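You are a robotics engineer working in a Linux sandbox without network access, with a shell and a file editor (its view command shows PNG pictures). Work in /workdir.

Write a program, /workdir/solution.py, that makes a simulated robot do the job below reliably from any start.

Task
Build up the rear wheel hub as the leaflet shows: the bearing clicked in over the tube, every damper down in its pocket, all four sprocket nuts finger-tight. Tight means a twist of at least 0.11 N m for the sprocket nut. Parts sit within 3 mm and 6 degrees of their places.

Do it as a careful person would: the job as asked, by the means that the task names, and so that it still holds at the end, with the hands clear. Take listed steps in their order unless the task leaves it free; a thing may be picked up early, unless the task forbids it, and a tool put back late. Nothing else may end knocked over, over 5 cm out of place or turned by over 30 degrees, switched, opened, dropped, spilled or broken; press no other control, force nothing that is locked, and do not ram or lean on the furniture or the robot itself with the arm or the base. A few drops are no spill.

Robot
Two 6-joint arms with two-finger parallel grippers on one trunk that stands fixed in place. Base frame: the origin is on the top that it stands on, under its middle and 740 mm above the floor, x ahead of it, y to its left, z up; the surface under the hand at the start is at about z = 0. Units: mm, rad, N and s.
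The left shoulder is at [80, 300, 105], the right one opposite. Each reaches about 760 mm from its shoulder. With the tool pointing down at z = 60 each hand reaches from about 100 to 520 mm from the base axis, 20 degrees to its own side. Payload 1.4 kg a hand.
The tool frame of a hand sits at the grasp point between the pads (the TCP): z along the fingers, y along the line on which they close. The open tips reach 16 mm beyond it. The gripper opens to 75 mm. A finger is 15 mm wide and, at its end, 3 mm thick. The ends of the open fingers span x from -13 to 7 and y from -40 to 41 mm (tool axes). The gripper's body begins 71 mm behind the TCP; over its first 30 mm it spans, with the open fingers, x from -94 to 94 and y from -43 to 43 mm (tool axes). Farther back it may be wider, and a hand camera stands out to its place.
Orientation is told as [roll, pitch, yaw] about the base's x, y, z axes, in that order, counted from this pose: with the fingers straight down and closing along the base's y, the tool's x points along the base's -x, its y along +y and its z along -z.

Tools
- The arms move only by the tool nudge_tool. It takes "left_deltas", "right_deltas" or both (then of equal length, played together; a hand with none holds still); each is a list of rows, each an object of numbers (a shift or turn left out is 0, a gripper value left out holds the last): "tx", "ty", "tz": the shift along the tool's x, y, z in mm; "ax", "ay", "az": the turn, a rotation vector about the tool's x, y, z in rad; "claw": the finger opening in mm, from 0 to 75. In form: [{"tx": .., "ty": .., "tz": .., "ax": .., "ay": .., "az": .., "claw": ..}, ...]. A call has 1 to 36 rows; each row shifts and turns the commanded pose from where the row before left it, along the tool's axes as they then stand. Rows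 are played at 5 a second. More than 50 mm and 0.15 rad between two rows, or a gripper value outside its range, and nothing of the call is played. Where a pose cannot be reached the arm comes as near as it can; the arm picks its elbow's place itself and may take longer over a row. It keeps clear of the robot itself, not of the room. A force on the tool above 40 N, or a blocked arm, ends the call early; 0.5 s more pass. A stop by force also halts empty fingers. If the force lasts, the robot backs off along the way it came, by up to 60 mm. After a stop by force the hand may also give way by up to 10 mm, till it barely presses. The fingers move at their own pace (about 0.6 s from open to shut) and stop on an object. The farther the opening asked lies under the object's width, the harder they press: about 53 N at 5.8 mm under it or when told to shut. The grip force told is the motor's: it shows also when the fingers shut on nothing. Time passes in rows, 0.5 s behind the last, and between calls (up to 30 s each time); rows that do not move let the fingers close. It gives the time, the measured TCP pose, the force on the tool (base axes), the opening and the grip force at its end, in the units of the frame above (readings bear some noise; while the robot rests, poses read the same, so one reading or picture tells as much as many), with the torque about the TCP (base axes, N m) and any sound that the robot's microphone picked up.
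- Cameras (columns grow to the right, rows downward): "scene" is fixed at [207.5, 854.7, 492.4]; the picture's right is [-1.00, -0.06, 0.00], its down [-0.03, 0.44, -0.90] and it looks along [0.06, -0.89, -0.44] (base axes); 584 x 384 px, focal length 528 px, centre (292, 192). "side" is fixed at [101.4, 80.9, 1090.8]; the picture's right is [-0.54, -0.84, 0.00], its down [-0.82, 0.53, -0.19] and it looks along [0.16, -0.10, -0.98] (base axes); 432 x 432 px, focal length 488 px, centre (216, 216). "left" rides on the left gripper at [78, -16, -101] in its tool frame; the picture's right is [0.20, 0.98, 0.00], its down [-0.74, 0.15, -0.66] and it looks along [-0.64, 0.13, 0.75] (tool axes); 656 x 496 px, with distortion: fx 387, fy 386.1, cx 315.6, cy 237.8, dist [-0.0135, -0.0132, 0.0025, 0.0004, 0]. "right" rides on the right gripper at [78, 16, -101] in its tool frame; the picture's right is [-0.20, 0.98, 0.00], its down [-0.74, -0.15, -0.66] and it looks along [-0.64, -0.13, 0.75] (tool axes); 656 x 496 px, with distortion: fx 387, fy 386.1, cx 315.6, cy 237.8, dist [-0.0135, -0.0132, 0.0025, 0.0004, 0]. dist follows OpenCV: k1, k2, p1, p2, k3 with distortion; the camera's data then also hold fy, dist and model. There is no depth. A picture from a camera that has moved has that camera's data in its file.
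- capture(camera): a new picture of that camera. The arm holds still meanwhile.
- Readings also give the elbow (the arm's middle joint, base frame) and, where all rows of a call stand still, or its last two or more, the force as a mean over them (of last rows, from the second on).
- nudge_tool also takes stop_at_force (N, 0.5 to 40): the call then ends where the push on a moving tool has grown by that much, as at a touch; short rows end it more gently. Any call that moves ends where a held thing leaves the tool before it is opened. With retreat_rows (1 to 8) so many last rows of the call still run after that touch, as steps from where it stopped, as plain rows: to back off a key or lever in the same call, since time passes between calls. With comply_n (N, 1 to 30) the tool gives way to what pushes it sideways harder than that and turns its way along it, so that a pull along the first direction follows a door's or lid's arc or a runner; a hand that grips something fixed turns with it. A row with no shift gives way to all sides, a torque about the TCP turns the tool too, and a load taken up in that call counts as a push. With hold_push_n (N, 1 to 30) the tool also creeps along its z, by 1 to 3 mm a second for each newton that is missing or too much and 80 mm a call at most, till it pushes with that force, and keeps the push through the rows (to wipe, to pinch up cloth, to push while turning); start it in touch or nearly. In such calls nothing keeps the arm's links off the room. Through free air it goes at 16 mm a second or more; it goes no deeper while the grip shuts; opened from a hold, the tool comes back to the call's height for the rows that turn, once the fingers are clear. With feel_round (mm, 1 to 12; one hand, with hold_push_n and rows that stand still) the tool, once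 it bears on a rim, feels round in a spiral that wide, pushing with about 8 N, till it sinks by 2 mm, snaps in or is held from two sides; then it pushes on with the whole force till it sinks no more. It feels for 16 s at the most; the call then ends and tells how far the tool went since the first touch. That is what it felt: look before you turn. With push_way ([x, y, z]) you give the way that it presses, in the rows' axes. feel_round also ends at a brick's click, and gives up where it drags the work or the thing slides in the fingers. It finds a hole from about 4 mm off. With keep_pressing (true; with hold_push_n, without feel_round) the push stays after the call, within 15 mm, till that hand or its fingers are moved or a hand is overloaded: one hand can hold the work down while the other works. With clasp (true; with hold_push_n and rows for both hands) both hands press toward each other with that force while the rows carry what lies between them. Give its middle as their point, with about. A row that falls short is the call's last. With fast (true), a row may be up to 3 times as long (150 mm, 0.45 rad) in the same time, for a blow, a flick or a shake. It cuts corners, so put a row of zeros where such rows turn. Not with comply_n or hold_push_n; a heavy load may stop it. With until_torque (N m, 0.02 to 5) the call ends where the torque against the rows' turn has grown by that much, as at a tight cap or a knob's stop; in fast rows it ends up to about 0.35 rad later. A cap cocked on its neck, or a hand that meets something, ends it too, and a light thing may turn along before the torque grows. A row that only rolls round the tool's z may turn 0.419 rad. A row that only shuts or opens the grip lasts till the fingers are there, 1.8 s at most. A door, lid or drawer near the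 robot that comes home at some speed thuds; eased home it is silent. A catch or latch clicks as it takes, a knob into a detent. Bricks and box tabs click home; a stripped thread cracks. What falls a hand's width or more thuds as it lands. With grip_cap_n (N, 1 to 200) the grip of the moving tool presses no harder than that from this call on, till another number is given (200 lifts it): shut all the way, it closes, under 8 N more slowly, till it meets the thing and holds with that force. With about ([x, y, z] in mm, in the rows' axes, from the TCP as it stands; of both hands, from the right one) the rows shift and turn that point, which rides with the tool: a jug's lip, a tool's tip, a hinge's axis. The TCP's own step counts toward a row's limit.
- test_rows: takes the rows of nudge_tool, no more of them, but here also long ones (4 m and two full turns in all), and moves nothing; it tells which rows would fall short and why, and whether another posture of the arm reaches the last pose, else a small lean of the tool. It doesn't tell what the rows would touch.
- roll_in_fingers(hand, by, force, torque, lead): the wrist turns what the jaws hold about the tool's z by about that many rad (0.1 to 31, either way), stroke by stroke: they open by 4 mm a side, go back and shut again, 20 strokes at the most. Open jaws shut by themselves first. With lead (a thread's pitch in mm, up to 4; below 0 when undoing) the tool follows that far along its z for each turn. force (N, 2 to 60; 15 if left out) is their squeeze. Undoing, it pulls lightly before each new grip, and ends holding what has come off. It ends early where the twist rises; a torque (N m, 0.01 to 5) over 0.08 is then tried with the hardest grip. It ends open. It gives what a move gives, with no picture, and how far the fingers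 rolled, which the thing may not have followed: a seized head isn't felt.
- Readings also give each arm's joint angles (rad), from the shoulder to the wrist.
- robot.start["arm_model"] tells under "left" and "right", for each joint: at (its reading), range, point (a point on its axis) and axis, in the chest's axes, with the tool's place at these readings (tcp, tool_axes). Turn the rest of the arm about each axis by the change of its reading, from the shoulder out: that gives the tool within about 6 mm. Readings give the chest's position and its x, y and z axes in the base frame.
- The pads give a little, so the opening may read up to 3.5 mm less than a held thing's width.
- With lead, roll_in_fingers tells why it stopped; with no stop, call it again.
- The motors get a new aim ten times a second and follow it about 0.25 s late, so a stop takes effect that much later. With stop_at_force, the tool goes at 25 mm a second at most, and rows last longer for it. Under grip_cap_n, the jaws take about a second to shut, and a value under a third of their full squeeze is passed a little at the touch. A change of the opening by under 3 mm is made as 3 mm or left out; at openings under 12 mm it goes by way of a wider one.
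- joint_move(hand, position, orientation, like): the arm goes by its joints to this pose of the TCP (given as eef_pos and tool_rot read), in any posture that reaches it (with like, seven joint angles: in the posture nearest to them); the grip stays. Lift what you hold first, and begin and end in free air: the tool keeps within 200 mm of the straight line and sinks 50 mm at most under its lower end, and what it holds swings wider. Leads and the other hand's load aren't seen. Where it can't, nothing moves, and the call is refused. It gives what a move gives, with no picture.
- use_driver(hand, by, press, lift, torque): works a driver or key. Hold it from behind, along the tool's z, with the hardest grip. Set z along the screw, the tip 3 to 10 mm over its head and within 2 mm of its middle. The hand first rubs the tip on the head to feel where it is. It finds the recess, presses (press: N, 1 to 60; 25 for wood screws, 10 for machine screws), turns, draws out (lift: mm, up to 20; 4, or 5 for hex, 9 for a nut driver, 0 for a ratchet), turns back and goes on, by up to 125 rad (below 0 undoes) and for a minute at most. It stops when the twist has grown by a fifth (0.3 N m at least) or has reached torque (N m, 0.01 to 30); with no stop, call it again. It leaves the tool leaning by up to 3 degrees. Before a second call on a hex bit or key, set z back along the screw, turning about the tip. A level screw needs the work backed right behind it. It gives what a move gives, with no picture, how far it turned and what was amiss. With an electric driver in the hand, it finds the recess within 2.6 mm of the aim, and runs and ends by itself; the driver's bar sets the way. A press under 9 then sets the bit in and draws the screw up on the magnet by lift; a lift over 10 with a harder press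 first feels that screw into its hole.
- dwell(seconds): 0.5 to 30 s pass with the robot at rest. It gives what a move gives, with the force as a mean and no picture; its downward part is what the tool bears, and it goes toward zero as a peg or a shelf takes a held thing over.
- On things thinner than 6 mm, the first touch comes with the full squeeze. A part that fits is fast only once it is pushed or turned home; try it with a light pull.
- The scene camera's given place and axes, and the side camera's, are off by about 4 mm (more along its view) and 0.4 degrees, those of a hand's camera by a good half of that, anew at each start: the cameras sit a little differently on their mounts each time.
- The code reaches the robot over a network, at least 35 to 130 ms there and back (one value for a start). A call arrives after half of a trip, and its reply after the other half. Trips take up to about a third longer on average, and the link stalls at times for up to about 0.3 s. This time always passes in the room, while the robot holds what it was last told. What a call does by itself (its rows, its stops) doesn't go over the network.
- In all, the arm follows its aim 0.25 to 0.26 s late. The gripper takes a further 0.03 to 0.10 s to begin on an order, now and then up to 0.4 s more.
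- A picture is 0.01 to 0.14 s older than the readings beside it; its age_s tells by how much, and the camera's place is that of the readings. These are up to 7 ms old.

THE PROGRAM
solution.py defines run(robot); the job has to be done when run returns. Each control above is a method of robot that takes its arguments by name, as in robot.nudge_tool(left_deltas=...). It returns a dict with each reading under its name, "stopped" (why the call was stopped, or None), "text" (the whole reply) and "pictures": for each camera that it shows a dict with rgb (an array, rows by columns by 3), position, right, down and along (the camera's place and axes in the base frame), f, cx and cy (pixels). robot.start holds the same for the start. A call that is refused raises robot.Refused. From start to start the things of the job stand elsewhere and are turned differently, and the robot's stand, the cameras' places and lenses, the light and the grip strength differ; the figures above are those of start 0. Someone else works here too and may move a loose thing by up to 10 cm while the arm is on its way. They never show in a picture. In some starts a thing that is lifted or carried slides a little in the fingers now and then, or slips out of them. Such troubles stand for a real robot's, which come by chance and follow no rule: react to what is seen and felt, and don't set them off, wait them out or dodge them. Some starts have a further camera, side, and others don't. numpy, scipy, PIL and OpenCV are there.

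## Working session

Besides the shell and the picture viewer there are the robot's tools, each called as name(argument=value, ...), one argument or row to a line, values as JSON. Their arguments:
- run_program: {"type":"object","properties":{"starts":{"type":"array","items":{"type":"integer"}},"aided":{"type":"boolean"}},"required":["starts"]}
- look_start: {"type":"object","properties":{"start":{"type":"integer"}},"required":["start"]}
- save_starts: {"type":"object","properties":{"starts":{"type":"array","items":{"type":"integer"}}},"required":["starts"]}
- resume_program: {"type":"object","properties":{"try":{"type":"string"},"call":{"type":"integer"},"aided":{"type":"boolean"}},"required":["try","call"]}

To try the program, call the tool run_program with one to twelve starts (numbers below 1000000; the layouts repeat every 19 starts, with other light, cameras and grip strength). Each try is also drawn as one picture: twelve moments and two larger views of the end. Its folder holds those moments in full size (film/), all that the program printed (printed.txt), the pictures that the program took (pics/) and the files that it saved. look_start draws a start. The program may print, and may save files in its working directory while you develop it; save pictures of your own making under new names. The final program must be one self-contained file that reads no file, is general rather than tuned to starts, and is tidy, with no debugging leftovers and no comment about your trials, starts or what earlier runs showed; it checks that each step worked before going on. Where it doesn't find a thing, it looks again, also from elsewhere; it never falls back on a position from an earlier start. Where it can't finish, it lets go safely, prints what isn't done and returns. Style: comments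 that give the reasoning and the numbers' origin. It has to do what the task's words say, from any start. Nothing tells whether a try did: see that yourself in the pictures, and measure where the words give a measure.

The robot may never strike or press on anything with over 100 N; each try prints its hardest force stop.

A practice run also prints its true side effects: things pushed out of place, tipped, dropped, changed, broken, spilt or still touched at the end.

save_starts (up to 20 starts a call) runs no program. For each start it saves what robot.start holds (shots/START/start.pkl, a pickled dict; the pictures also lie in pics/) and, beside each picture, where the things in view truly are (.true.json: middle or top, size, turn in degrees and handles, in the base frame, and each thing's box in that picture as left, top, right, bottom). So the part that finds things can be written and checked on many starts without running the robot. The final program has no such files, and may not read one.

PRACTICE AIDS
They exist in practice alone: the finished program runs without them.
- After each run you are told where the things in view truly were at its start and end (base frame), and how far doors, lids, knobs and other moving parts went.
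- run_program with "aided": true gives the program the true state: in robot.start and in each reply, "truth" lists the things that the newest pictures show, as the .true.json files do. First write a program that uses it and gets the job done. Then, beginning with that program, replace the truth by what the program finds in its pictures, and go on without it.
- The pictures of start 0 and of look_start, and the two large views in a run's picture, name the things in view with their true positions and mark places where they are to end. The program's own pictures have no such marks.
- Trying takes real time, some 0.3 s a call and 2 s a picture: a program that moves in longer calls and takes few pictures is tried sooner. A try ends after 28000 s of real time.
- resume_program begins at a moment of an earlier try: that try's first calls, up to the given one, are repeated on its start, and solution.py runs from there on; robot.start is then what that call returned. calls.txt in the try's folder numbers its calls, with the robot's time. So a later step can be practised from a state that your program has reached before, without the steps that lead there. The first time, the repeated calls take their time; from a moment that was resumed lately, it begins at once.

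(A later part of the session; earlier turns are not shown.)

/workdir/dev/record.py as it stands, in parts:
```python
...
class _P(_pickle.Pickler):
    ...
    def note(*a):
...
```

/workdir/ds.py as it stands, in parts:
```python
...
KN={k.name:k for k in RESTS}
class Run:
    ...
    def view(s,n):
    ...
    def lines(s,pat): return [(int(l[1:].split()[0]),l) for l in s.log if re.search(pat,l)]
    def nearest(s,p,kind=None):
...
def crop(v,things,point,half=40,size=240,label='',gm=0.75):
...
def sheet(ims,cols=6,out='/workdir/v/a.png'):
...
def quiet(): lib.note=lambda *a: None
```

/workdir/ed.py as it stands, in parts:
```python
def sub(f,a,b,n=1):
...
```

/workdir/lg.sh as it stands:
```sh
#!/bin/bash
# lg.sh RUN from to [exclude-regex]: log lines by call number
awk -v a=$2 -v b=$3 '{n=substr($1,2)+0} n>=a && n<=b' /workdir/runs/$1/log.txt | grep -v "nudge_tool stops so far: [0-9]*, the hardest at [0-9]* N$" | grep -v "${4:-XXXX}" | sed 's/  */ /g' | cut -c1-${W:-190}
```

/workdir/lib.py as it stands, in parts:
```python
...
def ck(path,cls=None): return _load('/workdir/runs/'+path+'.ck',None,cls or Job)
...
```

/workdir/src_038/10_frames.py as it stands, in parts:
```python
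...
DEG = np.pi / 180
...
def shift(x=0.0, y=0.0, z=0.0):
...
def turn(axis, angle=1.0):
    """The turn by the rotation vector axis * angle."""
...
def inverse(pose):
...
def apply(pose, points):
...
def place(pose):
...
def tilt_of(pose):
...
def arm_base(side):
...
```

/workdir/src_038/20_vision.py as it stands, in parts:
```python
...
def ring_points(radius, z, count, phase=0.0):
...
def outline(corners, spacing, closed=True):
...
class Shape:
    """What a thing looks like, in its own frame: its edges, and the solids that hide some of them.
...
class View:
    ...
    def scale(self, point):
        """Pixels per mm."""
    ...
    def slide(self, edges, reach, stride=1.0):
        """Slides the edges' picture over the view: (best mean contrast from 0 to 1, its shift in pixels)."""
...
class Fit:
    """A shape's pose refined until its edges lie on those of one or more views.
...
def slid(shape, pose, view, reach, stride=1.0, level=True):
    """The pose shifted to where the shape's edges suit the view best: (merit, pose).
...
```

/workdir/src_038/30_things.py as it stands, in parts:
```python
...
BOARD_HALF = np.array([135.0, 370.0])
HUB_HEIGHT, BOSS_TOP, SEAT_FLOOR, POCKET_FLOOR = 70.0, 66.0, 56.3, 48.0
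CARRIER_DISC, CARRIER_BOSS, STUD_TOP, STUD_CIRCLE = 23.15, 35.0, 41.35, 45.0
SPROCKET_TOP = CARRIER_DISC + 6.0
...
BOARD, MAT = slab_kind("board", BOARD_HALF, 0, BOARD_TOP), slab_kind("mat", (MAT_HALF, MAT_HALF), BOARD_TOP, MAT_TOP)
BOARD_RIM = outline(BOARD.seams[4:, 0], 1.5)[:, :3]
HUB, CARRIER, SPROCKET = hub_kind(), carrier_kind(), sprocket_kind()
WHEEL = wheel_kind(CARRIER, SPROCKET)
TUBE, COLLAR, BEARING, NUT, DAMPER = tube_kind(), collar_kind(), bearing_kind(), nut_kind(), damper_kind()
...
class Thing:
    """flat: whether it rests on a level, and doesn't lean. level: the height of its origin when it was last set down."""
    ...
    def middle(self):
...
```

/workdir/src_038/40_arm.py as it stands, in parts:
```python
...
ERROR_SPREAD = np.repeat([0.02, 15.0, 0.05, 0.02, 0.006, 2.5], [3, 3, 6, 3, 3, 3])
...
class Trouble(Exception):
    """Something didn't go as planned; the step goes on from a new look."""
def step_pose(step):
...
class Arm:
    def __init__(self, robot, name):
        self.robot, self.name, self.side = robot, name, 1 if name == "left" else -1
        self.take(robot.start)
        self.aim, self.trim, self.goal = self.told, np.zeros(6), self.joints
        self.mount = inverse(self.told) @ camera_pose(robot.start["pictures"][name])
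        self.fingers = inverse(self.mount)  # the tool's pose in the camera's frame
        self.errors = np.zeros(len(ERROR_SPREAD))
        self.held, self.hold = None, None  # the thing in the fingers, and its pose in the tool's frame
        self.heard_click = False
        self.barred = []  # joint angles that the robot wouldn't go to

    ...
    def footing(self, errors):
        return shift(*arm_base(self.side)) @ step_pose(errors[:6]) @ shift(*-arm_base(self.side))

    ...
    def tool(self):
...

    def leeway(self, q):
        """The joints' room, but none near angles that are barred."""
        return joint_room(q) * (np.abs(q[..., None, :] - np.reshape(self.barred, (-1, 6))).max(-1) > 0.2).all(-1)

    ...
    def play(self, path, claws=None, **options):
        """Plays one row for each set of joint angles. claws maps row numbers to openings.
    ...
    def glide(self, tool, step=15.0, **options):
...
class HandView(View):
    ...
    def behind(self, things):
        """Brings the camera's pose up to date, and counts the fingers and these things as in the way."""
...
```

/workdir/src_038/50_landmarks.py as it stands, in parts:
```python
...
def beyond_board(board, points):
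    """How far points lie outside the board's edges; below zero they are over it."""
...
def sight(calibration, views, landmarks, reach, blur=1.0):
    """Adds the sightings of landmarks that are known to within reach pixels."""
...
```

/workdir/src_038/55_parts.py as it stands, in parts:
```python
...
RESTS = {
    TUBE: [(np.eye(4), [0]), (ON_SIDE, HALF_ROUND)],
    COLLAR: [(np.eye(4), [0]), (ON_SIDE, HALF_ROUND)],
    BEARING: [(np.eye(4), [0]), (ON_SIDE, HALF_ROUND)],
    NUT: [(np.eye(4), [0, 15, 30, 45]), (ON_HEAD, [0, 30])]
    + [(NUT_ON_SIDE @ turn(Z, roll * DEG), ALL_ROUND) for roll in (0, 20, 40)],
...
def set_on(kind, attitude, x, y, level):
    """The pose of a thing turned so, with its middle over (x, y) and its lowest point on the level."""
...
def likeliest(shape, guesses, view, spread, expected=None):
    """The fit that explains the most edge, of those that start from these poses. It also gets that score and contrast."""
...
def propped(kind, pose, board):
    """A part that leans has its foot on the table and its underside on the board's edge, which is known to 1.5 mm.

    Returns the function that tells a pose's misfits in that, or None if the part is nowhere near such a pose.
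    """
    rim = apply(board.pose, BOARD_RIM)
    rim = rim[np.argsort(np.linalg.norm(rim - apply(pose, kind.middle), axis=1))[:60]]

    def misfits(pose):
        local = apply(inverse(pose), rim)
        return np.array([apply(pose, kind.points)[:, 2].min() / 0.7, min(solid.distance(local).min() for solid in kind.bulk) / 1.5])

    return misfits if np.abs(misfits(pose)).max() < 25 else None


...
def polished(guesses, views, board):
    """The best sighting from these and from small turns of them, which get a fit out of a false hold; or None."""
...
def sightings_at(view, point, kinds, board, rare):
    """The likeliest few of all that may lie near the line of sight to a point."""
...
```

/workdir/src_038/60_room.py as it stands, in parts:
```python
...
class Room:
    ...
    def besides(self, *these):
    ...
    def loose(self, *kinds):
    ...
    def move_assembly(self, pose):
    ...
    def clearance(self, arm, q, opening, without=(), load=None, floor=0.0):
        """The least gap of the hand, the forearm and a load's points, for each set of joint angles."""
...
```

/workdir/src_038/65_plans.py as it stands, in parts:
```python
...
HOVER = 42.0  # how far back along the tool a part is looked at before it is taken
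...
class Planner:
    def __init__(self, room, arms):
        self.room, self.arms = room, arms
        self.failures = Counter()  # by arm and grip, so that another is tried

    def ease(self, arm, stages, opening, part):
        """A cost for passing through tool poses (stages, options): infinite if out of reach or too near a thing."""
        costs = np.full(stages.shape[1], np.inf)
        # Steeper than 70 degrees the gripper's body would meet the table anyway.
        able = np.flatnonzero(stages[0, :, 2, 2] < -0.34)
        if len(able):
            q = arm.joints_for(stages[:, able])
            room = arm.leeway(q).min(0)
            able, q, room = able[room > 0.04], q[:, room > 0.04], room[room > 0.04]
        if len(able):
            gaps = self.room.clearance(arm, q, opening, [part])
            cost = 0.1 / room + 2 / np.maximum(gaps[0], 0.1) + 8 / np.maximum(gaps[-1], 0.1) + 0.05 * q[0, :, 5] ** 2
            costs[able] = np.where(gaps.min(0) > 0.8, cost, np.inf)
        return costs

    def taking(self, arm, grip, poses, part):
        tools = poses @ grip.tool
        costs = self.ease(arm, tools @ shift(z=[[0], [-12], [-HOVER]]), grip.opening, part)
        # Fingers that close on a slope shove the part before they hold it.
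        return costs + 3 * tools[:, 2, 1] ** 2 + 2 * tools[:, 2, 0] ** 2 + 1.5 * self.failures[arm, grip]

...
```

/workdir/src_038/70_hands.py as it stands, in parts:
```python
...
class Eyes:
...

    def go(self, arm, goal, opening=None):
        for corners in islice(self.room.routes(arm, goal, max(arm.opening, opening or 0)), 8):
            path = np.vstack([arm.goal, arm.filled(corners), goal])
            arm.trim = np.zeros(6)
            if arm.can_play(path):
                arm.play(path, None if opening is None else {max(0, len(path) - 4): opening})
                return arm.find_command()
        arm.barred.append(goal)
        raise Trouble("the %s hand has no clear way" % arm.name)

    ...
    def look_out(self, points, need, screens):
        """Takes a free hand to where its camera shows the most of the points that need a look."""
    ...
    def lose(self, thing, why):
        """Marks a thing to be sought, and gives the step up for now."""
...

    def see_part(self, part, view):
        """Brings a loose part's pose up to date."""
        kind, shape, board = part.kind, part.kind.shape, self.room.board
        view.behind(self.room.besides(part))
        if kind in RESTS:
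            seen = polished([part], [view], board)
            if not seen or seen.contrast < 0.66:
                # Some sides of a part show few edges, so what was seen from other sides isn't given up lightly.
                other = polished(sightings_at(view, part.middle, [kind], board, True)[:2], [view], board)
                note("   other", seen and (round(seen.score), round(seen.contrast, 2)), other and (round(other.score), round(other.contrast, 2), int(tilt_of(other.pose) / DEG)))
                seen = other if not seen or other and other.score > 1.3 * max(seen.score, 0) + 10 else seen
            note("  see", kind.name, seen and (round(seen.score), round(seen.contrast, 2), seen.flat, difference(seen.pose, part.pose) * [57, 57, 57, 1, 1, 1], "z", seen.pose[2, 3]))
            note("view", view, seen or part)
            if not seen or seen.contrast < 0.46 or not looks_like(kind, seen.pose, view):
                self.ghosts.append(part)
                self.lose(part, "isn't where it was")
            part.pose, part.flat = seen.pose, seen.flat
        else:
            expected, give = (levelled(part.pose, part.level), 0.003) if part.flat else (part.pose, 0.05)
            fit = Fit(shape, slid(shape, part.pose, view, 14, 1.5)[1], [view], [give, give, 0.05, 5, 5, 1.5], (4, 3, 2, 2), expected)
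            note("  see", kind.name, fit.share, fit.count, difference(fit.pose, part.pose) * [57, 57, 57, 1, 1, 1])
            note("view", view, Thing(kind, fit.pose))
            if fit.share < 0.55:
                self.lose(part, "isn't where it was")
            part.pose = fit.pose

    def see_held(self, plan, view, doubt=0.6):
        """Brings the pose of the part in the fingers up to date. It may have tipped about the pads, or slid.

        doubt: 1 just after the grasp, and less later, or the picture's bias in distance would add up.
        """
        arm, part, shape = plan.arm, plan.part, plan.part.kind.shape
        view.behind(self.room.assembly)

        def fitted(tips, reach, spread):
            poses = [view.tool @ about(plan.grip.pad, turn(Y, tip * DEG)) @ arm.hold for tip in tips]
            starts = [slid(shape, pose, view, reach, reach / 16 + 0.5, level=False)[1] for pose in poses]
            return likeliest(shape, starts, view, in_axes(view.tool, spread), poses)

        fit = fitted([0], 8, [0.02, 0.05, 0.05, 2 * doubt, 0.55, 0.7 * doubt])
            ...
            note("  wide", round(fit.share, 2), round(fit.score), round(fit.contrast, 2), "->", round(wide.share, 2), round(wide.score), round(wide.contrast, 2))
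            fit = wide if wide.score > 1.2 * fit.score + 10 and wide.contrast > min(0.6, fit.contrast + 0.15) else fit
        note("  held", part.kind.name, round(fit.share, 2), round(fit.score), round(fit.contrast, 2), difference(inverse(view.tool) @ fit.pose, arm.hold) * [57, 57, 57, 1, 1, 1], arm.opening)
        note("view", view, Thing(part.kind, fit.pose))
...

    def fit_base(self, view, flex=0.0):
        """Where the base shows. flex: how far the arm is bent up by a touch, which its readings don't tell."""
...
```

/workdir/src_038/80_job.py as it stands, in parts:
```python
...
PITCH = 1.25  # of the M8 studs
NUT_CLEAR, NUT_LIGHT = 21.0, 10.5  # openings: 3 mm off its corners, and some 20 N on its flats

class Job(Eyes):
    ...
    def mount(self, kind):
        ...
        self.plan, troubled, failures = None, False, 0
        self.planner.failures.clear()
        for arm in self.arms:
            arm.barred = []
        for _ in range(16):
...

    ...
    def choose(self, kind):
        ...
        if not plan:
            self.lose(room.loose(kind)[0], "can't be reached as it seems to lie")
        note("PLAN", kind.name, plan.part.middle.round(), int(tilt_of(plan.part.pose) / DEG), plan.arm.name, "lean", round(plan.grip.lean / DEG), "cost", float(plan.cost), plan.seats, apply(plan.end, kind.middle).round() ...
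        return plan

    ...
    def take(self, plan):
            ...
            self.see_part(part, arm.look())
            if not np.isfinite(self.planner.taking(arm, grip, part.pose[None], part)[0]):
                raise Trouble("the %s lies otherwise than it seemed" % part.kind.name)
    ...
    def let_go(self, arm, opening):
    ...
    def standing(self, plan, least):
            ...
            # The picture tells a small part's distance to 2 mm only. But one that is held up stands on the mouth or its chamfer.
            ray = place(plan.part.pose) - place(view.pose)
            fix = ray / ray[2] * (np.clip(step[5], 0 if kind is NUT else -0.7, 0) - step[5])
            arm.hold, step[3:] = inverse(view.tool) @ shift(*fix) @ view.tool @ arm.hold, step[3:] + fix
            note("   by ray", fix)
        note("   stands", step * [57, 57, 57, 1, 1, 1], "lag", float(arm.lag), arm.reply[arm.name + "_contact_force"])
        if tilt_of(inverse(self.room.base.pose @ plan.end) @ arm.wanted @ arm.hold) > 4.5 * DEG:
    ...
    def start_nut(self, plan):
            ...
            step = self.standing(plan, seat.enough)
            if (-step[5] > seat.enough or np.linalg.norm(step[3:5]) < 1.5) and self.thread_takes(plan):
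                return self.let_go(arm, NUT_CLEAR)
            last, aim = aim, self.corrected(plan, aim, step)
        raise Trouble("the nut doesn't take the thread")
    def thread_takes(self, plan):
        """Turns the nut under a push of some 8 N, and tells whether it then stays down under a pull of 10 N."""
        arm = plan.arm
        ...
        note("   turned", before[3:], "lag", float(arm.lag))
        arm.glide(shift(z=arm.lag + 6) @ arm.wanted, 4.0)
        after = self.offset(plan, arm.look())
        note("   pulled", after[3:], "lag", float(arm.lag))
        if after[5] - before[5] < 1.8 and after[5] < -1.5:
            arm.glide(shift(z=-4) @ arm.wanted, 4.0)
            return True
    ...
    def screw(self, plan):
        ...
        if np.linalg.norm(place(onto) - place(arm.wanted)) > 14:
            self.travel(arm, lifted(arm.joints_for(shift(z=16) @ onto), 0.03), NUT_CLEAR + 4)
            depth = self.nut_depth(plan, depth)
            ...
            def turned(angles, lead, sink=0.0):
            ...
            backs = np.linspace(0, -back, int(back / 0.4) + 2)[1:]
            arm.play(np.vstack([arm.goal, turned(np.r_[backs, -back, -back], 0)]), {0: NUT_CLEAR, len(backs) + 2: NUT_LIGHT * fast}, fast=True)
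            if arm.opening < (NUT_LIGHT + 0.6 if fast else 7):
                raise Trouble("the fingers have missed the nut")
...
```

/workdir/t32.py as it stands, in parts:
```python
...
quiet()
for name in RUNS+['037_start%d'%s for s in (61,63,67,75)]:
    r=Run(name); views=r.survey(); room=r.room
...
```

```bash
cd /workdir && cat ds.py | cut -c1-220; cat ed.py; cat t31.py | cut -c1-200; cat build.py; ls dev; python3 tr.py | head -20 | cut -c1-200
```

```text
# dev: perception data set from recorded runs
from lib import *
import lib, re, os
from tr import truth as layout_truth
RUNS=['007_start%d'%s for s in (23,24,25,26,27,29,31,34,35,37)]+['035_start%d'%s for s in (38,41,47,49)]+['036_start%d'%s for s in (42,44,48,56,57)]
KN={k.name:k for k in RESTS}
class Run:
    def __init__(s,name):
        s.name=name; s.start=int(name.split('start')[1]); s.R=R=Replay(name); s.arms={k:Arm(R,k) for k in ('left','right')}
        f=f'/workdir/runs/{name}/cal2.pkl'
        if not os.path.exists(f):
            if name.startswith('007'):
                arms,views,L,T,W=calibrated(s.start); lf=find_leaflet(views,L[BOARD]); L[LEAFLET]=lf; arms={a.name:a for a in arms}
            else:
                job=ck(name+'/survey'); arms={a.name:a for a in job.arms}; L={t.kind:t for t in job.room.things}
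            pickle.dump(({k:(a.errors,a.fingers) for k,a in arms.items()},{k.name:L[k].pose for k in (BOARD,HUB,CARRIER,SPROCKET,LEAFLET) if L.get(k)}),open(f,'wb'))
        A,P=pickle.load(open(f,'rb'))
        for k,a in s.arms.items(): a.errors,a.fingers=A[k]
        s.L={k:Thing(k,P[k.name]) for k in (BOARD,HUB,CARRIER,SPROCKET,LEAFLET) if k.name in P}
        s.board=s.L[BOARD]; tr=layout_truth(s.start%19); b=[t for t in tr if 'board' in t['name']][0]['centre']; W=s.board.pose@shift(-b[0],-b[1],0)
        s.T=[(KN[NAMES[t['name']]],apply(W,t['centre']),t['tilt']) for t in tr if NAMES.get(t['name']) in KN]
        s.room=room=Room(); room.furnish(s.L)
        s.caps=[n for n,c in enumerate(R.calls) if c[0]=='capture']
        lg=f'/workdir/runs/{name}/log.txt'; s.log=open(lg).read().split('\n') if os.path.exists(lg) else []
    def view(s,n):
        name,kw,r=s.R.calls[n]; a=s.arms[kw['camera']]; p=r['pictures'][a.name]
        a.opening=next((c[2][a.name+'_gripper_width'] for c in s.R.calls[n::-1] if isinstance(c[2],dict) and a.name+'_gripper_width' in c[2]))
        a.joints=backward(a.side,camera_pose(p)@inverse(a.mount)); v=HandView(a,p); v.n=n; return v
    def survey(s): return [s.view(n) for n in s.caps[:14]]
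    def lines(s,pat): return [(int(l[1:].split()[0]),l) for l in s.log if re.search(pat,l)]
    def nearest(s,p,kind=None):
        return min((t for t in s.T if kind is None or t[0] is kind),key=lambda t:np.linalg.norm(t[1]-p))
def crop(v,things,point,half=40,size=240,label='',gm=0.75):
    px=v.pixels(np.array(point,float)); sc=size/(2*half*v.focal[0]/np.linalg.norm(place(v.pose)-point))
    M=np.array([[sc,0,size/2-sc*px[0]],[0,sc,size/2-sc*px[1]]]); im=cv2.warpAffine((255*(v.rgb[:,:,::-1]/255)**gm).astype(np.uint8),M,(size,size),flags=cv2.INTER_CUBIC)
    for t in things:
        E=carried(t.pose,v.edges_of(t.kind.shape,t.pose))
        for u in (v.pixels(E[:,:3])@M[:,:2].T+M[:,2]) if len(E) else []: cv2.circle(im,(int(u[0]*16),int(u[1]*16)),10,(0,0,255),-1,cv2.LINE_AA,4)
    im=np.ascontiguousarray(im[::-1,::-1])
    for i,l in enumerate(label.split('\n')): cv2.putText(im,l,(2,11+12*i),0,.38,(0,255,255),1,cv2.LINE_AA)
    return im
def sheet(ims,cols=6,out='/workdir/v/a.png'):
    ims=list(ims); ims+=[ims[0]*0]*(-len(ims)%cols); cv2.imwrite(out,np.vstack([np.hstack(ims[i:i+cols]) for i in range(0,len(ims),cols)]))
def quiet(): lib.note=lambda *a: None
def sub(f,a,b,n=1):
    f='/workdir/src/'+[x for x in __import__('os').listdir('/workdir/src') if x.startswith(f)][0]
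    s=open(f).read(); assert s.count(a)>=1,(f,a); assert n==0 or s.count(a)==n,(f,a,s.count(a)); open(f,'w').write(s.replace(a,b))
def between(f,a,b,new):
    f='/workdir/src/'+[x for x in __import__('os').listdir('/workdir/src') if x.startswith(f)][0]
    s=open(f).read(); assert s.count(a)==1,(f,a,s.count(a)); i=s.index(a); j=s.index(b,i) if b else len(s); open(f,'w').write(s[:i]+new+s[j:])
# lenient replay of a recorded run from a checkpoint, synced by captures
from ds import *
import sys,lib
cv2.setNumThreads(1)
class Lenient(Replay):
    def __getattr__(s,name):
        def call(**kw):
            if name=='test_rows': return {'text':'every row is in reach'}
            while s.n+1<len(s.calls) and s.calls[s.n+1][0]=='test_rows': s.n+=1
            if name=='capture':
                while s.n+1<len(s.calls) and s.calls[s.n+1][0]!='capture': s.n+=1
                if s.n+1>=len(s.calls) or s.calls[s.n+1][1]!=kw: raise EndOfReplay(s.n)
                s.n+=1; return s.calls[s.n][2]
            if s.n+1>=len(s.calls): raise EndOfReplay(s.n)
            if s.calls[s.n+1][0]=='nudge_tool': s.n+=1; return s.calls[s.n][2]
            return dict(next(c[2] for c in s.calls[s.n::-1] if c[0]=='nudge_tool'),stopped=None,text='')
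        return call
def job_at(name,ckname,R):
    job=lib._load(f'/workdir/runs/{name}/{ckname}.ck',R,Job); room=job.room
    if not isinstance(room.mat,Thing):
        room.mat=Thing(MAT,shift(*place(room.mat)[:2])@turn(Z,yaw_of(room.board.pose))); room.things+=[room.mat,Thing(SURROUNDINGS,room.board.pose)]
    return job
if __name__=='__main__':
  name=sys.argv[1]; R=Lenient(name)
  def note(*a):
    if str(a[0])=='view': return
    if str(a[0])=='TROUBLE': print(R.n,*a); raise EndOfReplay(R.n)
    print(R.n,*[round(x,2) if isinstance(x,float) else x for x in a],flush=True)
  lib.note=note; np.set_printoptions(legacy='1.25',precision=1)
  for c in sys.argv[2:]:
    if not os.path.exists(f'/workdir/runs/{name}/{c}.ck'): continue
    job=job_at(name,c,R)
    try: job.mount(job.to_do[0])
    except EndOfReplay as e: print('END',e)
import glob,sys,re
parts=[open(f).read().rstrip('\n') for f in sorted(glob.glob('/workdir/src/[0-9]*.py'))]
s='\n\n\n'.join(parts)+'\n'
if 'final' in sys.argv:
    s=re.sub(r'(?m)^ *note\(.*\)\n','',s)
else:
    for f in sys.argv[1:]: s+='\n\n'+open(f).read()
    s+=open('/workdir/dev/record.py').read()
open('/workdir/solution.py','w').write(s)
compile(s,'solution.py','exec')
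collect.py
e1.py
e2.py
e3.py
e4.py
e5.py
e6.py
record.py
--- 0
D(478,-142,22 y29) D(449,37,22 y-144) D(339,-272,22 y-81) D(435,-333,22 y110) SPR(392,282,29 y-90) BOARD(350,10,13 y-90) TUBE(217,50,34 y-81) BRG(149,13,6 y-129) HUB(315,10,49 y-90) COL(263,-274,24 y-
--- 1
D(463,2,22 y144) D(430,-95,22 y-2) D(328,-197,22 y109) D(256,-323,17 y-67 t25) SPR(392,332,29 y-90) BOARD(350,60,13 y-90) TUBE(185,-19,22 y-82) BRG(148,-94,6 y-161) HUB(315,60,49 y-90) COL(180,-202,12
--- 2
D(431,-15,22 y162) D(448,-117,22 y-152) D(445,-228,22 y149) D(307,-295,22 y-122) SPR(392,332,29 y-90) {'name': 'hub leaflet', 'centre': [628.0, 82.0, 133.0], 'size': [420.0, 193.0, 265.0], 'yaw': -90.
--- 3
D(395,-152,22 y80) D(452,125,22 y-143) D(312,-286,22 y34) D(411,-238,22 y-152) SPR(392,332,29 y-90) {'name': 'hub leaflet', 'centre': [622.0, -48.0, 133.0], 'size': [420.0, 193.0, 265.0], 'yaw': -91.0
--- 4
D(451,-82,22 y-175) D(444,-199,22 y-81) D(478,-393,22 y82) D(444,-476,16 y-105 t24) SPR(392,182,29 y-90) {'name': 'hub leaflet', 'centre': [619.0, -135.0, 133.0], 'size': [420.0, 193.0, 265.0], 'yaw':
--- 5
D(463,129,22 y-34) D(495,-188,17 y-6 t35) D(283,-247,22 y160) D(375,-375,17 y112 t22) SPR(392,282,29 y-90) BOARD(350,10,13 y-90) TUBE(178,-86,22 y-45) BRG(119,-36,6 y-120) HUB(315,10,49 y-90) COL(152,
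--- 6
D(426,-86,22 y96) D(300,-101,22 y162) D(412,-202,22 y-90) D(415,-291,22 y-44) SPR(392,332,29 y-90) {'name': 'hub leaflet', 'centre': [627.0, 71.0, 133.0], 'size': [420.0, 193.0, 265.0], 'yaw': -89.0, 
--- 7
D(461,5,22 y-55) D(299,-205,22 y12) D(480,-290,22 y121) D(308,-335,22 y169) SPR(392,282,29 y-90) BOARD(350,10,13 y-90) TUBE(185,-161,9 y90 t90) BRG(198,-20,12 y81 t21) HUB(315,10,49 y-90) COL(204,-261
--- 8
D(316,-225,22 y2) D(428,-89,22 y-22) D(415,-374,22 y29) D(234,-415,21 y3 t19) SPR(342,232,29 y-90) BOARD(300,-40,13 y-90) TUBE(137,-184,22 y159) BRG(221,-172,18 y138) HUB(265,-40,49 y-90) COL(142,-328
--- 9
D(462,-95,22 y-50) D(412,-186,22 y90) D(412,-252,22 y-90) D(359,-350,22 y92) SPR(392,282,29 y-90) BOARD(350,10,13 y-90) TUBE(342,-222,34 y-73) BRG(223,-101,18 y140) HUB(315,10,49 y-90) COL(273,-279,24
```

```bash
cd /workdir && cat > t35.py <<'E'
from ds import *
import sys
quiet()
def local(view,board,point,reach=90):
    edges=outline(BOARD.seams[4:,0],4); edges=edges[np.linalg.norm(apply(board.pose,edges[:,:3])-point,axis=1)<reach]
    shape=Shape([edges])
    start=slid(shape,board.pose,view,14,1.5)[1] if SL else board.pose
    fit=Fit(shape,start,[view],[1e-4,1e-4,1e-4,3,3,0.05],(5,3,2) if SL else (14,9,5,3,2),board.pose)
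    return fit
ims=[]; E=[]
for name in ['036_start%d'%s for s in (42,44,48,56,57)]+['037_start%d'%s for s in (61,63,67,75)]+['038_start%d'%s for s in (80,82,86,83,94,77)]:
    try: r=Run(name)
    except Exception as e: print(name,repr(e)[:80]); continue
    plans=r.lines('PLAN')
    for n,l in r.lines(r'see (nut|tube|collar|bearing|damper) \('):
        kind=KN[l.split('see ')[1].split()[0]]; pl=[x for m,x in plans if m<=n][-1]
        p=np.array(list(map(float,re.search(r'\[([^\]]*)\] -?\d+ (left|right)',pl).group(1).split())))
        t=r.nearest(p,kind)
        if np.linalg.norm(t[1]-p)>12 or abs(beyond_board(r.board,t[1]))>40: continue
        v=r.view(n); v.behind([x for x in r.room.things if x.kind in (HUB,CARRIER,SPROCKET)])
        ov=list(map(float,re.search(r'array\(\[(.*)\]\)',l).group(1).split(',')))
        loc=apply(inverse(r.board.pose),t[1])[:2]; ax=np.argmin(BOARD_HALF-np.abs(loc)); nrm=r.board.pose[:3,ax]*np.sign(loc[ax])
        # the part's middle, refitted from the truth position
        s=polished(sightings_at(v,p,[kind],r.board,False)[:1],[v],r.board)
        if not s: continue
        out=[]
        for SL in (0,1):
            f=local(v,r.board,t[1]); b=place(r.board.pose)-place(f.pose); out+=[(s.middle+b-t[1])@nrm]; sh=f.share
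        e0=(s.middle-t[1])@nrm; E.append([e0]+out)
        print(name,n,kind.name,t[1].round(),'%.1f -> %.1f %.1f'%(e0,*out),'share %.2f cnt %d'%(sh,f.count),flush=True)
print(np.median(np.abs(E),0),np.sqrt(np.mean(np.square(E),0)))
E
timeout 560 python3 t35.py
```

```text
037_start61 35 tube [180. -43.   9.] -13.2 -> -8.1 -8.1 share 0.98 cnt 29
037_start63 145 nut [503. -27.   8.] 0.5 -> 0.0 0.0 share 0.80 cnt 34
037_start63 149 nut [503. -27.   8.] 0.4 -> 0.5 0.5 share 0.95 cnt 38
037_start63 160 nut [503. -27.   8.] 9.2 -> 10.8 0.8 share 0.85 cnt 37
037_start67 35 bearing [195. -44.  12.] -3.3 -> 1.1 1.1 share 0.52 cnt 20
037_start67 56 nut [500. 208.   8.] -0.9 -> -0.1 -0.1 share 0.90 cnt 38
037_start67 97 nut [ 203. -212.    8.] -0.2 -> 0.0 0.0 share 0.80 cnt 28
037_start67 154 nut [ 203. -212.    8.] 1.5 -> 0.3 0.3 share 0.94 cnt 31
037_start67 186 nut [ 203. -212.    8.] 1.0 -> 0.2 0.2 share 0.96 cnt 33
037_start75 35 collar [ 196. -234.   11.] -0.5 -> 0.1 0.1 share 0.80 cnt 24
037_start75 53 damper [ 279. -322.   18.] -3.4 -> 0.8 0.8 share 0.46 cnt 14
037_start75 72 damper [509.   1.  19.] -0.0 -> 0.0 0.0 share 0.72 cnt 31
037_start75 76 damper [509.   1.  19.] -1.2 -> -0.8 -0.8 share 0.69 cnt 30
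038_start80 35 tube [182. -43.   9.] -2.2 -> 0.3 0.3 share 0.97 cnt 29
038_start80 179 damper [ 488. -385.   22.] 1.6 -> 0.9 0.9 share 0.78 cnt 43
038_start80 210 damper [455. -75.  22.] 0.9 -> 0.7 0.7 share 0.98 cnt 32
038_start80 241 damper [ 456. -469.   16.] -1.6 -> 0.2 0.2 share 0.85 cnt 37
038_start80 477 nut [ 203. -203.    7.] -3.2 -> -0.1 -0.1 share 0.73 cnt 30
038_start80 693 collar [ 243. -344.   24.] -2.4 -> -0.3 -0.3 share 0.96 cnt 28
038_start82 35 tube [ 175. -122.   22.] -1.5 -> -0.2 -0.2 share 0.78 cnt 31
038_start82 72 bearing [ 223. -171.   18.] -2.5 -> 0.2 0.2 share 0.71 cnt 32
038_start82 87 bearing [ 223. -171.   18.] 5.3 -> 4.6 4.5 share 0.48 cnt 17
038_start82 179 damper [ 410. -305.   22.] -3.7 -> 0.2 0.2 share 0.81 cnt 43
038_start86 35 tube [179.  31.  22.] -1.1 -> -0.4 -0.4 share 0.85 cnt 35
038_start86 68 bearing [195. -45.  12.] -1.1 -> 0.6 0.6 share 0.72 cnt 27
038_start86 128 damper [ 281. -225.   19.] 0.9 -> -0.3 -0.3 share 0.77 cnt 36
038_start86 161 damper [ 402. -235.   10.] -21.3 -> -21.7 -21.7 share 0.84 cnt 34
038_start86 192 damper [490. 105.  17.] 2.8 -> 4.9 4.9 share 0.78 cnt 35
038_start86 450 nut [ 202. -213.    8.] -5.4 -> 0.2 0.2 share 0.95 cnt 26
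038_start86 456 nut [501. 206.   8.] -1.4 -> -0.0 -0.0 share 0.92 cnt 39
038_start86 460 nut [501. 206.   8.] -1.9 -> 0.2 0.2 share 0.93 cnt 40
038_start86 562 nut [ 202. -213.    8.] 1.3 -> 0.3 0.3 share 0.92 cnt 32
038_start86 566 nut [ 202. -213.    8.] 0.7 -> 0.4 0.4 share 0.97 cnt 34
038_start86 570 nut [ 202. -213.    8.] 1.3 -> 0.2 0.2 share 0.96 cnt 33
038_start86 579 nut [ 202. -213.    8.] -1.6 -> -1.3 -1.3 share 0.94 cnt 40
038_start86 585 nut [ 202. -213.    8.] -4.2 -> 0.0 0.0 share 0.94 cnt 22
038_start86 593 nut [ 202. -213.    8.] -4.2 -> -0.1 -0.1 share 0.96 cnt 30
038_start83 43 tube [ 177. -161.    9.] -5.6 -> 7.9 7.9 share 0.57 cnt 21
038_start83 101 bearing [192. -21.  12.] -2.7 -> 1.0 1.0 share 0.75 cnt 33
038_start83 163 damper [ 297. -337.   22.] -2.1 -> 0.2 0.2 share 0.85 cnt 36
038_start83 195 damper [ 470. -295.   22.] 0.5 -> 1.4 1.4 share 0.71 cnt 32
038_start83 229 damper [455.   1.  22.] -0.1 -> 0.9 0.9 share 0.73 cnt 26
038_start83 597 collar [ 194. -262.   12.] -1.6 -> 0.2 0.2 share 0.86 cnt 28
038_start94 35 tube [190.  86.  22.] -1.3 -> 0.2 0.2 share 0.88 cnt 36
038_start94 139 damper [ 484. -207.   22.] -1.0 -> 0.0 0.0 share 0.56 cnt 22
038_start94 174 damper [ 278. -323.   18.] -3.3 -> 1.1 1.0 share 0.48 cnt 24
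038_start94 251 damper [509.   1.  19.] -12.2 -> -10.7 -10.7 share 0.64 cnt 28
038_start94 339 nut [ 240. -149.   19.] -0.0 -> -0.2 -0.1 share 0.80 cnt 27
038_start94 408 nut [ 450. -337.    7.] -2.4 -> 1.9 1.9 share 0.96 cnt 33
038_start94 587 nut [470. -99.  19.] -1.5 -> 0.5 0.5 share 0.80 cnt 31
038_start77 35 tube [181. -18.  22.] -1.2 -> 0.5 0.5 share 0.86 cnt 32
038_start77 164 damper [459.   4.  22.] -1.7 -> 0.2 0.2 share 0.60 cnt 26
038_start77 197 damper [ 253. -322.   17.] -3.5 -> 2.0 2.0 share 0.52 cnt 26
038_start77 413 nut [ 414. -328.    7.] -4.6 -> 0.3 0.3 share 0.96 cnt 39
038_start77 419 nut [198.  98.   7.] -3.1 -> 0.5 0.5 share 0.54 cnt 22
038_start77 425 nut [ 414. -328.    7.] -5.8 -> 0.4 0.4 share 0.87 cnt 42
038_start77 501 nut [198.  98.   7.] 0.3 -> 0.6 0.6 share 0.79 cnt 35
038_start77 579 collar [ 176. -201.   12.] -2.1 -> -0.4 -0.4 share 0.92 cnt 37
[1.62 0.33 0.33] [4.56 3.93 3.66]
```

```bash
cd /workdir && cat > /tmp/e.py <<'E'
from ed import *
sub('40','''        self.errors = np.zeros(len(ERROR_SPREAD))
''','''        self.errors = np.zeros(len(ERROR_SPREAD))
        self.bias = np.zeros(3)  # a further shift that holds only where the hand now is
''')
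sub('40','return shift(*arm_base(self.side)) @ step_pose(errors[:6])','return shift(*arm_base(self.side) + self.bias) @ step_pose(errors[:6])')
sub('40','''    def leeway(self, q):''','''    def raise_hold(self, rise):
        """Takes the held part to be higher by rise, along the camera's line of sight. Returns that shift."""
        ray = place(self.hold) - place(inverse(self.fingers))
        step = ray * rise / (self.tool[2, :3] @ ray)
        self.hold = shift(*step) @ self.hold
        return self.tool[:3, :3] @ step

    def leeway(self, q):''')
sub('70','''    def go(self, arm, goal, opening=None):
''','''    def go(self, arm, goal, opening=None):
        arm.bias = np.zeros(3)
''')
sub('70','''    def see_part(self, part, view):
        """Brings a loose part's pose up to date."""
        kind, shape, board = part.kind, part.kind.shape, self.room.board
        view.behind(self.room.besides(part))
        if kind in RESTS:
''','''    def heed_board(self, view, point):
        """Shifts the arm's model to suit the board's edge near a point. A finger may have a millimetre to spare there."""
        board = self.room.board
        edges = BOARD_RIM[::3][np.linalg.norm(apply(board.pose, BOARD_RIM[::3, :3]) - point, axis=1) < 90]
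        if abs(beyond_board(board, point)) < 40 and len(edges):
            shape = Shape([edges])
            start = slid(shape, board.pose, view.behind(self.room.besides()), 14, 1.5)[1]
            fit = Fit(shape, start, [view], [1e-4, 1e-4, 1e-4, 3, 3, 0.05], (5, 3, 2), board.pose)
            if fit.share > 0.5 and fit.count > 12:
                view.arm.bias = view.arm.bias + place(board.pose) - place(fit.pose)
            note("  board", round(fit.share, 2), round(fit.count), view.arm.bias)

    def see_part(self, part, view):
        """Brings a loose part's pose up to date."""
        kind, shape, board = part.kind, part.kind.shape, self.room.board
        self.heed_board(view, part.middle)
        view.behind(self.room.besides(part))
        if kind in RESTS:
''')
sub('30','BOARD_RIM = outline(BOARD.seams[4:, 0], 1.5)[:, :3]','BOARD_RIM = outline(BOARD.seams[4:, 0], 1.5)')
sub('55','rim = apply(board.pose, BOARD_RIM)','rim = apply(board.pose, BOARD_RIM[:, :3])')
sub('70','''            fit = wide if wide.score > 1.2 * fit.score + 10 and wide.contrast > min(0.6, fit.contrast + 0.15) else fit
''','''            # Over a seat a false fit can borrow the seat's edges, but it finds no larger share of the part's.
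            if wide.score > 1.2 * fit.score + 10 and wide.share > fit.share + 0.08 and wide.contrast > min(0.6, fit.contrast + 0.15):
                fit = wide
''')
# planner
sub('65','''so that another is tried

    def ease(self, arm, stages, opening, part):
        """A cost for passing through tool poses (stages, options): infinite if out of reach or too near a thing."""''','''so that another is tried
        self.daring = 0.0  # mm by which the gaps are taken to be wider, where a part can't be reached otherwise

    def ease(self, arm, stages, opening, part, daring=0.0):
        """A cost for passing through tool poses (stages, options): infinite if out of reach or too near a thing."""''')
sub('65','gaps = self.room.clearance(arm, q, opening, [part])\n            cost','gaps = self.room.clearance(arm, q, opening, [part]) + self.daring + daring\n            cost')
sub('65','''    def taking(self, arm, grip, poses, part):
        tools = poses @ grip.tool
        costs = self.ease(arm, tools @ shift(z=[[0], [-12], [-HOVER]]), grip.opening, part)''','''    def taking(self, arm, grip, poses, part, daring=0.0):
        tools = poses @ grip.tool
        costs = self.ease(arm, tools @ shift(z=[[0], [-12], [-HOVER]]), grip.opening, part, daring)''')
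sub('80','''        self.planner.failures.clear()
''','''        self.planner.failures, self.planner.daring = Counter(), 0.0
''')
sub('80','''            self.lose(room.loose(kind)[0], "can't be reached as it seems to lie")
''','''            part = room.loose(kind)[0]
            if self.planner.daring > 2:
                self.ghosts.append(part)
                self.lose(part, "can't be reached")
            # The arm is soft, and a finger that grazes something by 2 mm slides past it.
            self.planner.daring += 0.7
            self.see_part(part, self.look_out(part.middle[None], np.ones(1), room.besides(part)))
            raise Trouble("the %s lies awkwardly" % kind.name)
''')
sub('80','''            if not np.isfinite(self.planner.taking(arm, grip, part.pose[None], part)[0]):''','''            # Each look moves the part by up to a millimetre, which mustn't undo a tight plan.
            if not np.isfinite(self.planner.taking(arm, grip, part.pose[None], part, 1.2)[0]):''')
sub('80','''            ray = place(plan.part.pose) - place(view.pose)
            fix = ray / ray[2] * (np.clip(step[5], 0 if kind is NUT else -0.7, 0) - step[5])
            arm.hold, step[3:] = inverse(view.tool) @ shift(*fix) @ view.tool @ arm.hold, step[3:] + fix
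            note("   by ray", fix)
''','''            note("   by ray", step[5])
            step[3:] += arm.raise_hold(np.clip(step[5], 0 if kind is NUT else -0.7, 0) - step[5])
''')
sub('80','''            if (-step[5] > seat.enough or np.linalg.norm(step[3:5]) < 1.5) and self.thread_takes(plan):
                return self.let_go(arm, NUT_CLEAR)
''','''            if -step[5] > seat.enough or np.linalg.norm(step[3:5]) < 1.5:
                if self.thread_takes(plan):
                    return self.let_go(arm, NUT_CLEAR)
                # So it stood on top of the stud, however deep it seemed.
                step[3:] += arm.raise_hold(-step[5])
''')
sub('80','under a pull of 10 N."""','under a pull of 12 N."""')
sub('80','arm.glide(shift(z=arm.lag + 6) @ arm.wanted, 4.0)','arm.glide(shift(z=arm.lag + 7.5) @ arm.wanted, 4.0)')
sub('80','''        if after[5] - before[5] < 1.8 and after[5] < -1.5:
            arm.glide(shift(z=-4) @ arm.wanted, 4.0)''','''        # The arm's give and friction take 3 mm of the pull's 7.5; a nut in its thread rises by about 1.
        if after[5] - before[5] < 2.4 and after[5] < -1.5:
            arm.glide(shift(z=-5.5) @ arm.wanted, 4.0)''')
sub('80','NUT_CLEAR, NUT_LIGHT = 21.0, 10.5  # openings: 3 mm off its corners,','NUT_CLEAR, NUT_LIGHT = 23.0, 10.5  # openings: 4 mm off its corners,')
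sub('80','''            arm.play(np.vstack([arm.goal, turned(np.r_[backs, -back, -back], 0)]), {0: NUT_CLEAR, len(backs) + 2: NUT_LIGHT * fast}, fast=True)
''','''            # Two rows pass before the fingers close, since the hand swings some millimetres wide and comes to rest late.
            arm.play(np.vstack([arm.goal, turned(np.r_[backs, [-back] * 3], 0)]), {0: NUT_CLEAR, len(backs) + 3: NUT_LIGHT * fast}, fast=True)
''')
sub('80','NUT_CLEAR + 4)','NUT_CLEAR + 3)')
E
python3 /tmp/e.py 2>&1 || (cp /tmp/e.py ./_e.py && python3 _e.py); grep -n "BOARD_RIM" src/*.py t*.py ds.py | cut -c1-120
```

```text
src/30_things.py:178:BOARD_RIM = outline(BOARD.seams[4:, 0], 1.5)
src/55_parts.py:107:    rim = apply(board.pose, BOARD_RIM[:, :3])
src/70_hands.py:170:        edges = BOARD_RIM[::3][np.linalg.norm(apply(board.pose, BOARD_RIM[::3, :3]) - point, axis=1)
```

```bash
cd /workdir && cat >> src/55_parts.py <<'E'


# The levels in a base's frame on which a dropped part may come to rest.
DECKS = {HUB: [HUB_HEIGHT, POCKET_FLOOR], CARRIER: [CARRIER_DISC, CARRIER_BOSS], WHEEL: [SPROCKET_TOP, CARRIER_DISC]}


def attitudes_of(kind):
    """How a part may rest on the assembly: (turn from upright, whether it is aslant)."""
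    rests = RESTS.get(kind, [(np.eye(4), np.arange(0, 90, 9))])
    slants = {NUT: [], COLLAR: [], TUBE: [], BEARING: [20, 40], DAMPER: [18]}.get(kind, [7, 14, 22])
    yield from ((turn(Z, yaw * DEG) @ rest, False) for rest, yaws in rests for yaw in yaws)
    for slant in slants:
        for axis in ring_points(1, 0, min(slant // 2 + 3, 6 if kind in RESTS else 12)):
            yield from ((turn(axis, slant * DEG) @ turn(Z, yaw * DEG), True) for yaw in rests[0][1])


def fallen_on(view, kind, base, known):
    """A part that has dropped on the assembly, or None. The ground is too busy there for odd spots, so all places are tried."""
    reach, slides = max(1.2 * kind.radius, 12) if kind in RESTS else 45, []
    coarse = view.coarse(Thing(kind, base.pose))
    steps = np.arange(-3, 4) * 2 * reach if kind in RESTS else [-30, 30]
    spots = apply(base.pose, [[x, y, z] for x in steps for y in steps if np.hypot(x, y) < 75 for z in DECKS[base.kind]])
    for attitude, aslant in attitudes_of(kind):
        for x, y, z in spots:
            pose = set_on(kind, attitude, x, y, z)
            # Aslant, its low side hangs over an edge.
            pose = shift(z=aslant * 0.5 * (z + kind.height / 2 - apply(pose, kind.middle)[2])) @ pose
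            slides.append(slid(kind.shape, pose, coarse, reach * coarse.scale(place(pose)), 1.5))
    fits = []
    for _, pose in sorted(slides, key=lambda slide: -slide[0]):
        if len(fits) < 40 and not any(np.linalg.norm(apply(pose, kind.middle) - thing.middle) < 12 for thing in known if thing.kind in RESTS):
            fits.append(Fit(kind.shape, pose, [coarse], [0.1, 0.1, 0.2, 10, 10, 5], (6, 4, 3, 2)).pose)
    best = likeliest(kind.shape, fits, view, [0.1, 0.1, 0.2, 10, 10, 3]) if fits else None
    note("   fallen", kind.name, best and (apply(best.pose, kind.middle).round(), int(tilt_of(best.pose) / DEG), round(best.score), round(best.contrast, 2), round(best.share, 2)))
    if best and best.contrast > 0.6 and best.share > 0.55:
        return Thing(kind, best.pose, False)
    return None
E
cat > t36.py <<'E'
from ds import *
import sys,lib
name,ckn,kn=sys.argv[1:4]; kind=globals()[kn]
r=Run(name); job=ck(name+'/'+ckn); room=job.room
for a in job.arms: a.bias=np.zeros(3)
ims=[]
for n in map(int,sys.argv[4:]):
    v=r.view(n); known=room.besides(*room.loose(kind)); 
    try:
        for a in job.arms: a.opening=75
        room.move_assembly(job.fit_base(v)) if 'NOBASE' not in os.environ else 0
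    except Trouble as e: print(e)
    v.behind([t for t in known if t not in room.assembly] if kind not in RESTS else [t for t in known if t is not room.base and t.kind in RESTS])
    t=time.time(); f=fallen_on(v,kind,room.base,known); print(n,place(v.pose).round(),'%.1fs'%(time.time()-t))
    ims.append(crop(v,[f] if f else [],room.base.middle,110,440,str(n)))
sheet(ims,3)
E
W=120 ./lg.sh 038_start82 281 400 "at \[" | grep seek | head -12; W=120 ./lg.sh 038_start94 685 800 "at \[" | grep "seek" | head -14; ls runs/038_start82/*.ck runs/038_start94/*.ck | tr '\n' ' '
```

```text
[286 685s] seek ['sprocket'] left [137. 162. 236.] []
[289 691s] seek ['sprocket'] left [362. -51. 300.] []
[292 699s] seek ['sprocket'] left [382. 204. 234.] []
[297 707s] seek ['sprocket'] right [124. 39. 215.] []
[300 712s] seek ['sprocket'] right [ 253. -123. 238.] []
[305 723s] seek ['sprocket'] left [352. 225. 237.] []
[310 735s] seek ['sprocket'] right [ 426. -151. 202.] []
[315 746s] seek ['sprocket'] left [187. 202. 224.] []
[318 751s] seek ['sprocket'] left [214. 240. 217.] []
[321 758s] seek ['sprocket'] left [358. 67. 288.] []
[326 768s] seek ['sprocket'] right [ 337. -170. 212.] []
[331 779s] seek ['sprocket'] left [494. 52. 273.] []
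[689 2863s] seek ['nut'] left [364. 224. 237.] []
[694 2875s] seek ['nut'] right [ 437. -117. 232.] []
[699 2887s] seek ['nut'] left [194. 245. 202.] []
[702 2896s] seek ['nut'] left [360. 277. 221.] [('nut', array([ 228., -317., 8.]), 100)]
[708 2914s] seek ['nut'] right [ 350. -338. 226.] []
[711 2920s] seek ['nut'] right [ 228. -255. 258.] []
[714 2926s] seek ['nut'] right [ 316. -380. 216.] []
[717 2931s] seek ['nut'] right [ 340. -219. 244.] []
[722 2944s] seek ['nut'] left [127. -74. 260.] []
[727 2959s] seek ['nut'] right [ 263. -394. 243.] [('nut', array([ 277., -317., 8.]), 100)]
[731 2974s] seek ['nut'] right [ 231. -317. 240.] []
[734 2980s] seek ['nut'] right [ 236. -294. 254.] []
[737 2985s] seek ['nut'] right [ 185. -159. 247.] []
[740 2994s] seek ['nut'] right [ 147. -439. 245.] []
runs/038_start82/left10.ck runs/038_start82/left11.ck runs/038_start82/left12.ck runs/038_start82/left6.ck runs/038_start82/left7.ck runs/038_start82/left8.ck runs/038_start82/left9.ck runs/038_start82/survey.ck runs/038_start94/left10.ck runs/038_start94/left11.ck runs/038_start94/left12.ck runs/038_start94/left2.ck runs/038_start94/left3.ck runs/038_start94/left4.ck runs/038_start94/left5.ck runs/038_start94/left6.ck runs/038_start94/left7.ck runs/038_start94/left8.ck runs/038_start94/left9.ck runs/038_start94/survey.ck 
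```

```bash
cd /workdir && (NOBASE=1 timeout 280 python3 t36.py 038_start82 left6 SPROCKET 286 292 297 300 321 315 && cp v/a.png v/b.png); timeout 290 python3 t36.py 038_start94 left2 NUT 689 694 699;  python3 - <<'E'
import cv2,numpy as np
a=cv2.imread('/workdir/v/b.png'); b=cv2.imread('/workdir/v/a.png'); cv2.imwrite('/workdir/v/a.png',np.vstack([a,b])); print(a.shape)
E
```

```text
(340, 1360, 3)Traceback (most recent call last):
  File "/workdir/t36.py", line 4, in <module>
    r=Run(name); job=ck(name+'/'+ckn); room=job.room
                     ~~^^^^^^^^^^^^^^
  File "/workdir/lib.py", line 97, in ck
    def ck(path,cls=None): return _load('/workdir/runs/'+path+'.ck',None,cls or Job)
                                  ~~~~~^^^^^^^^^^^^^^^^^^^^^^^^^^^^^^^^^^^^^^^^^^^^^
  File "<string>", line 51, in _load
  File "/workdir/src/40_arm.py", line 211, in behind
    self.pose = self.arm.camera_at(self.joints)
                ~~~~~~~~~~~~~~~~~~^^^^^^^^^^^^^
  File "/workdir/src/40_arm.py", line 58, in camera_at
    return self.footing(errors) @ forward(self.side, q + self.slack(q, errors)) @ step_pose(errors[15:]) @ self.mount
           ~~~~~~~~~~~~^^^^^^^^
  File "/workdir/src/40_arm.py", line 48, in footing
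    return shift(*arm_base(self.side) + self.bias) @ step_pose(errors[:6]) @ shift(*-arm_base(self.side))
                                        ^^^^^^^^^
AttributeError: 'Arm' object has no attribute 'bias'
Traceback (most recent call last):
  File "/workdir/t36.py", line 4, in <module>
    r=Run(name); job=ck(name+'/'+ckn); room=job.room
                     ~~^^^^^^^^^^^^^^
  File "/workdir/lib.py", line 97, in ck
    def ck(path,cls=None): return _load('/workdir/runs/'+path+'.ck',None,cls or Job)
                                  ~~~~~^^^^^^^^^^^^^^^^^^^^^^^^^^^^^^^^^^^^^^^^^^^^^
  File "<string>", line 51, in _load
  File "/workdir/src/40_arm.py", line 211, in behind
    self.pose = self.arm.camera_at(self.joints)
                ~~~~~~~~~~~~~~~~~~^^^^^^^^^^^^^
  File "/workdir/src/40_arm.py", line 58, in camera_at
    return self.footing(errors) @ forward(self.side, q + self.slack(q, errors)) @ step_pose(errors[15:]) @ self.mount
           ~~~~~~~~~~~~^^^^^^^^
  File "/workdir/src/40_arm.py", line 48, in footing
    return shift(*arm_base(self.side) + self.bias) @ step_pose(errors[:6]) @ shift(*-arm_base(self.side))
                                        ^^^^^^^^^
AttributeError: 'Arm' object has no attribute 'bias'
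```

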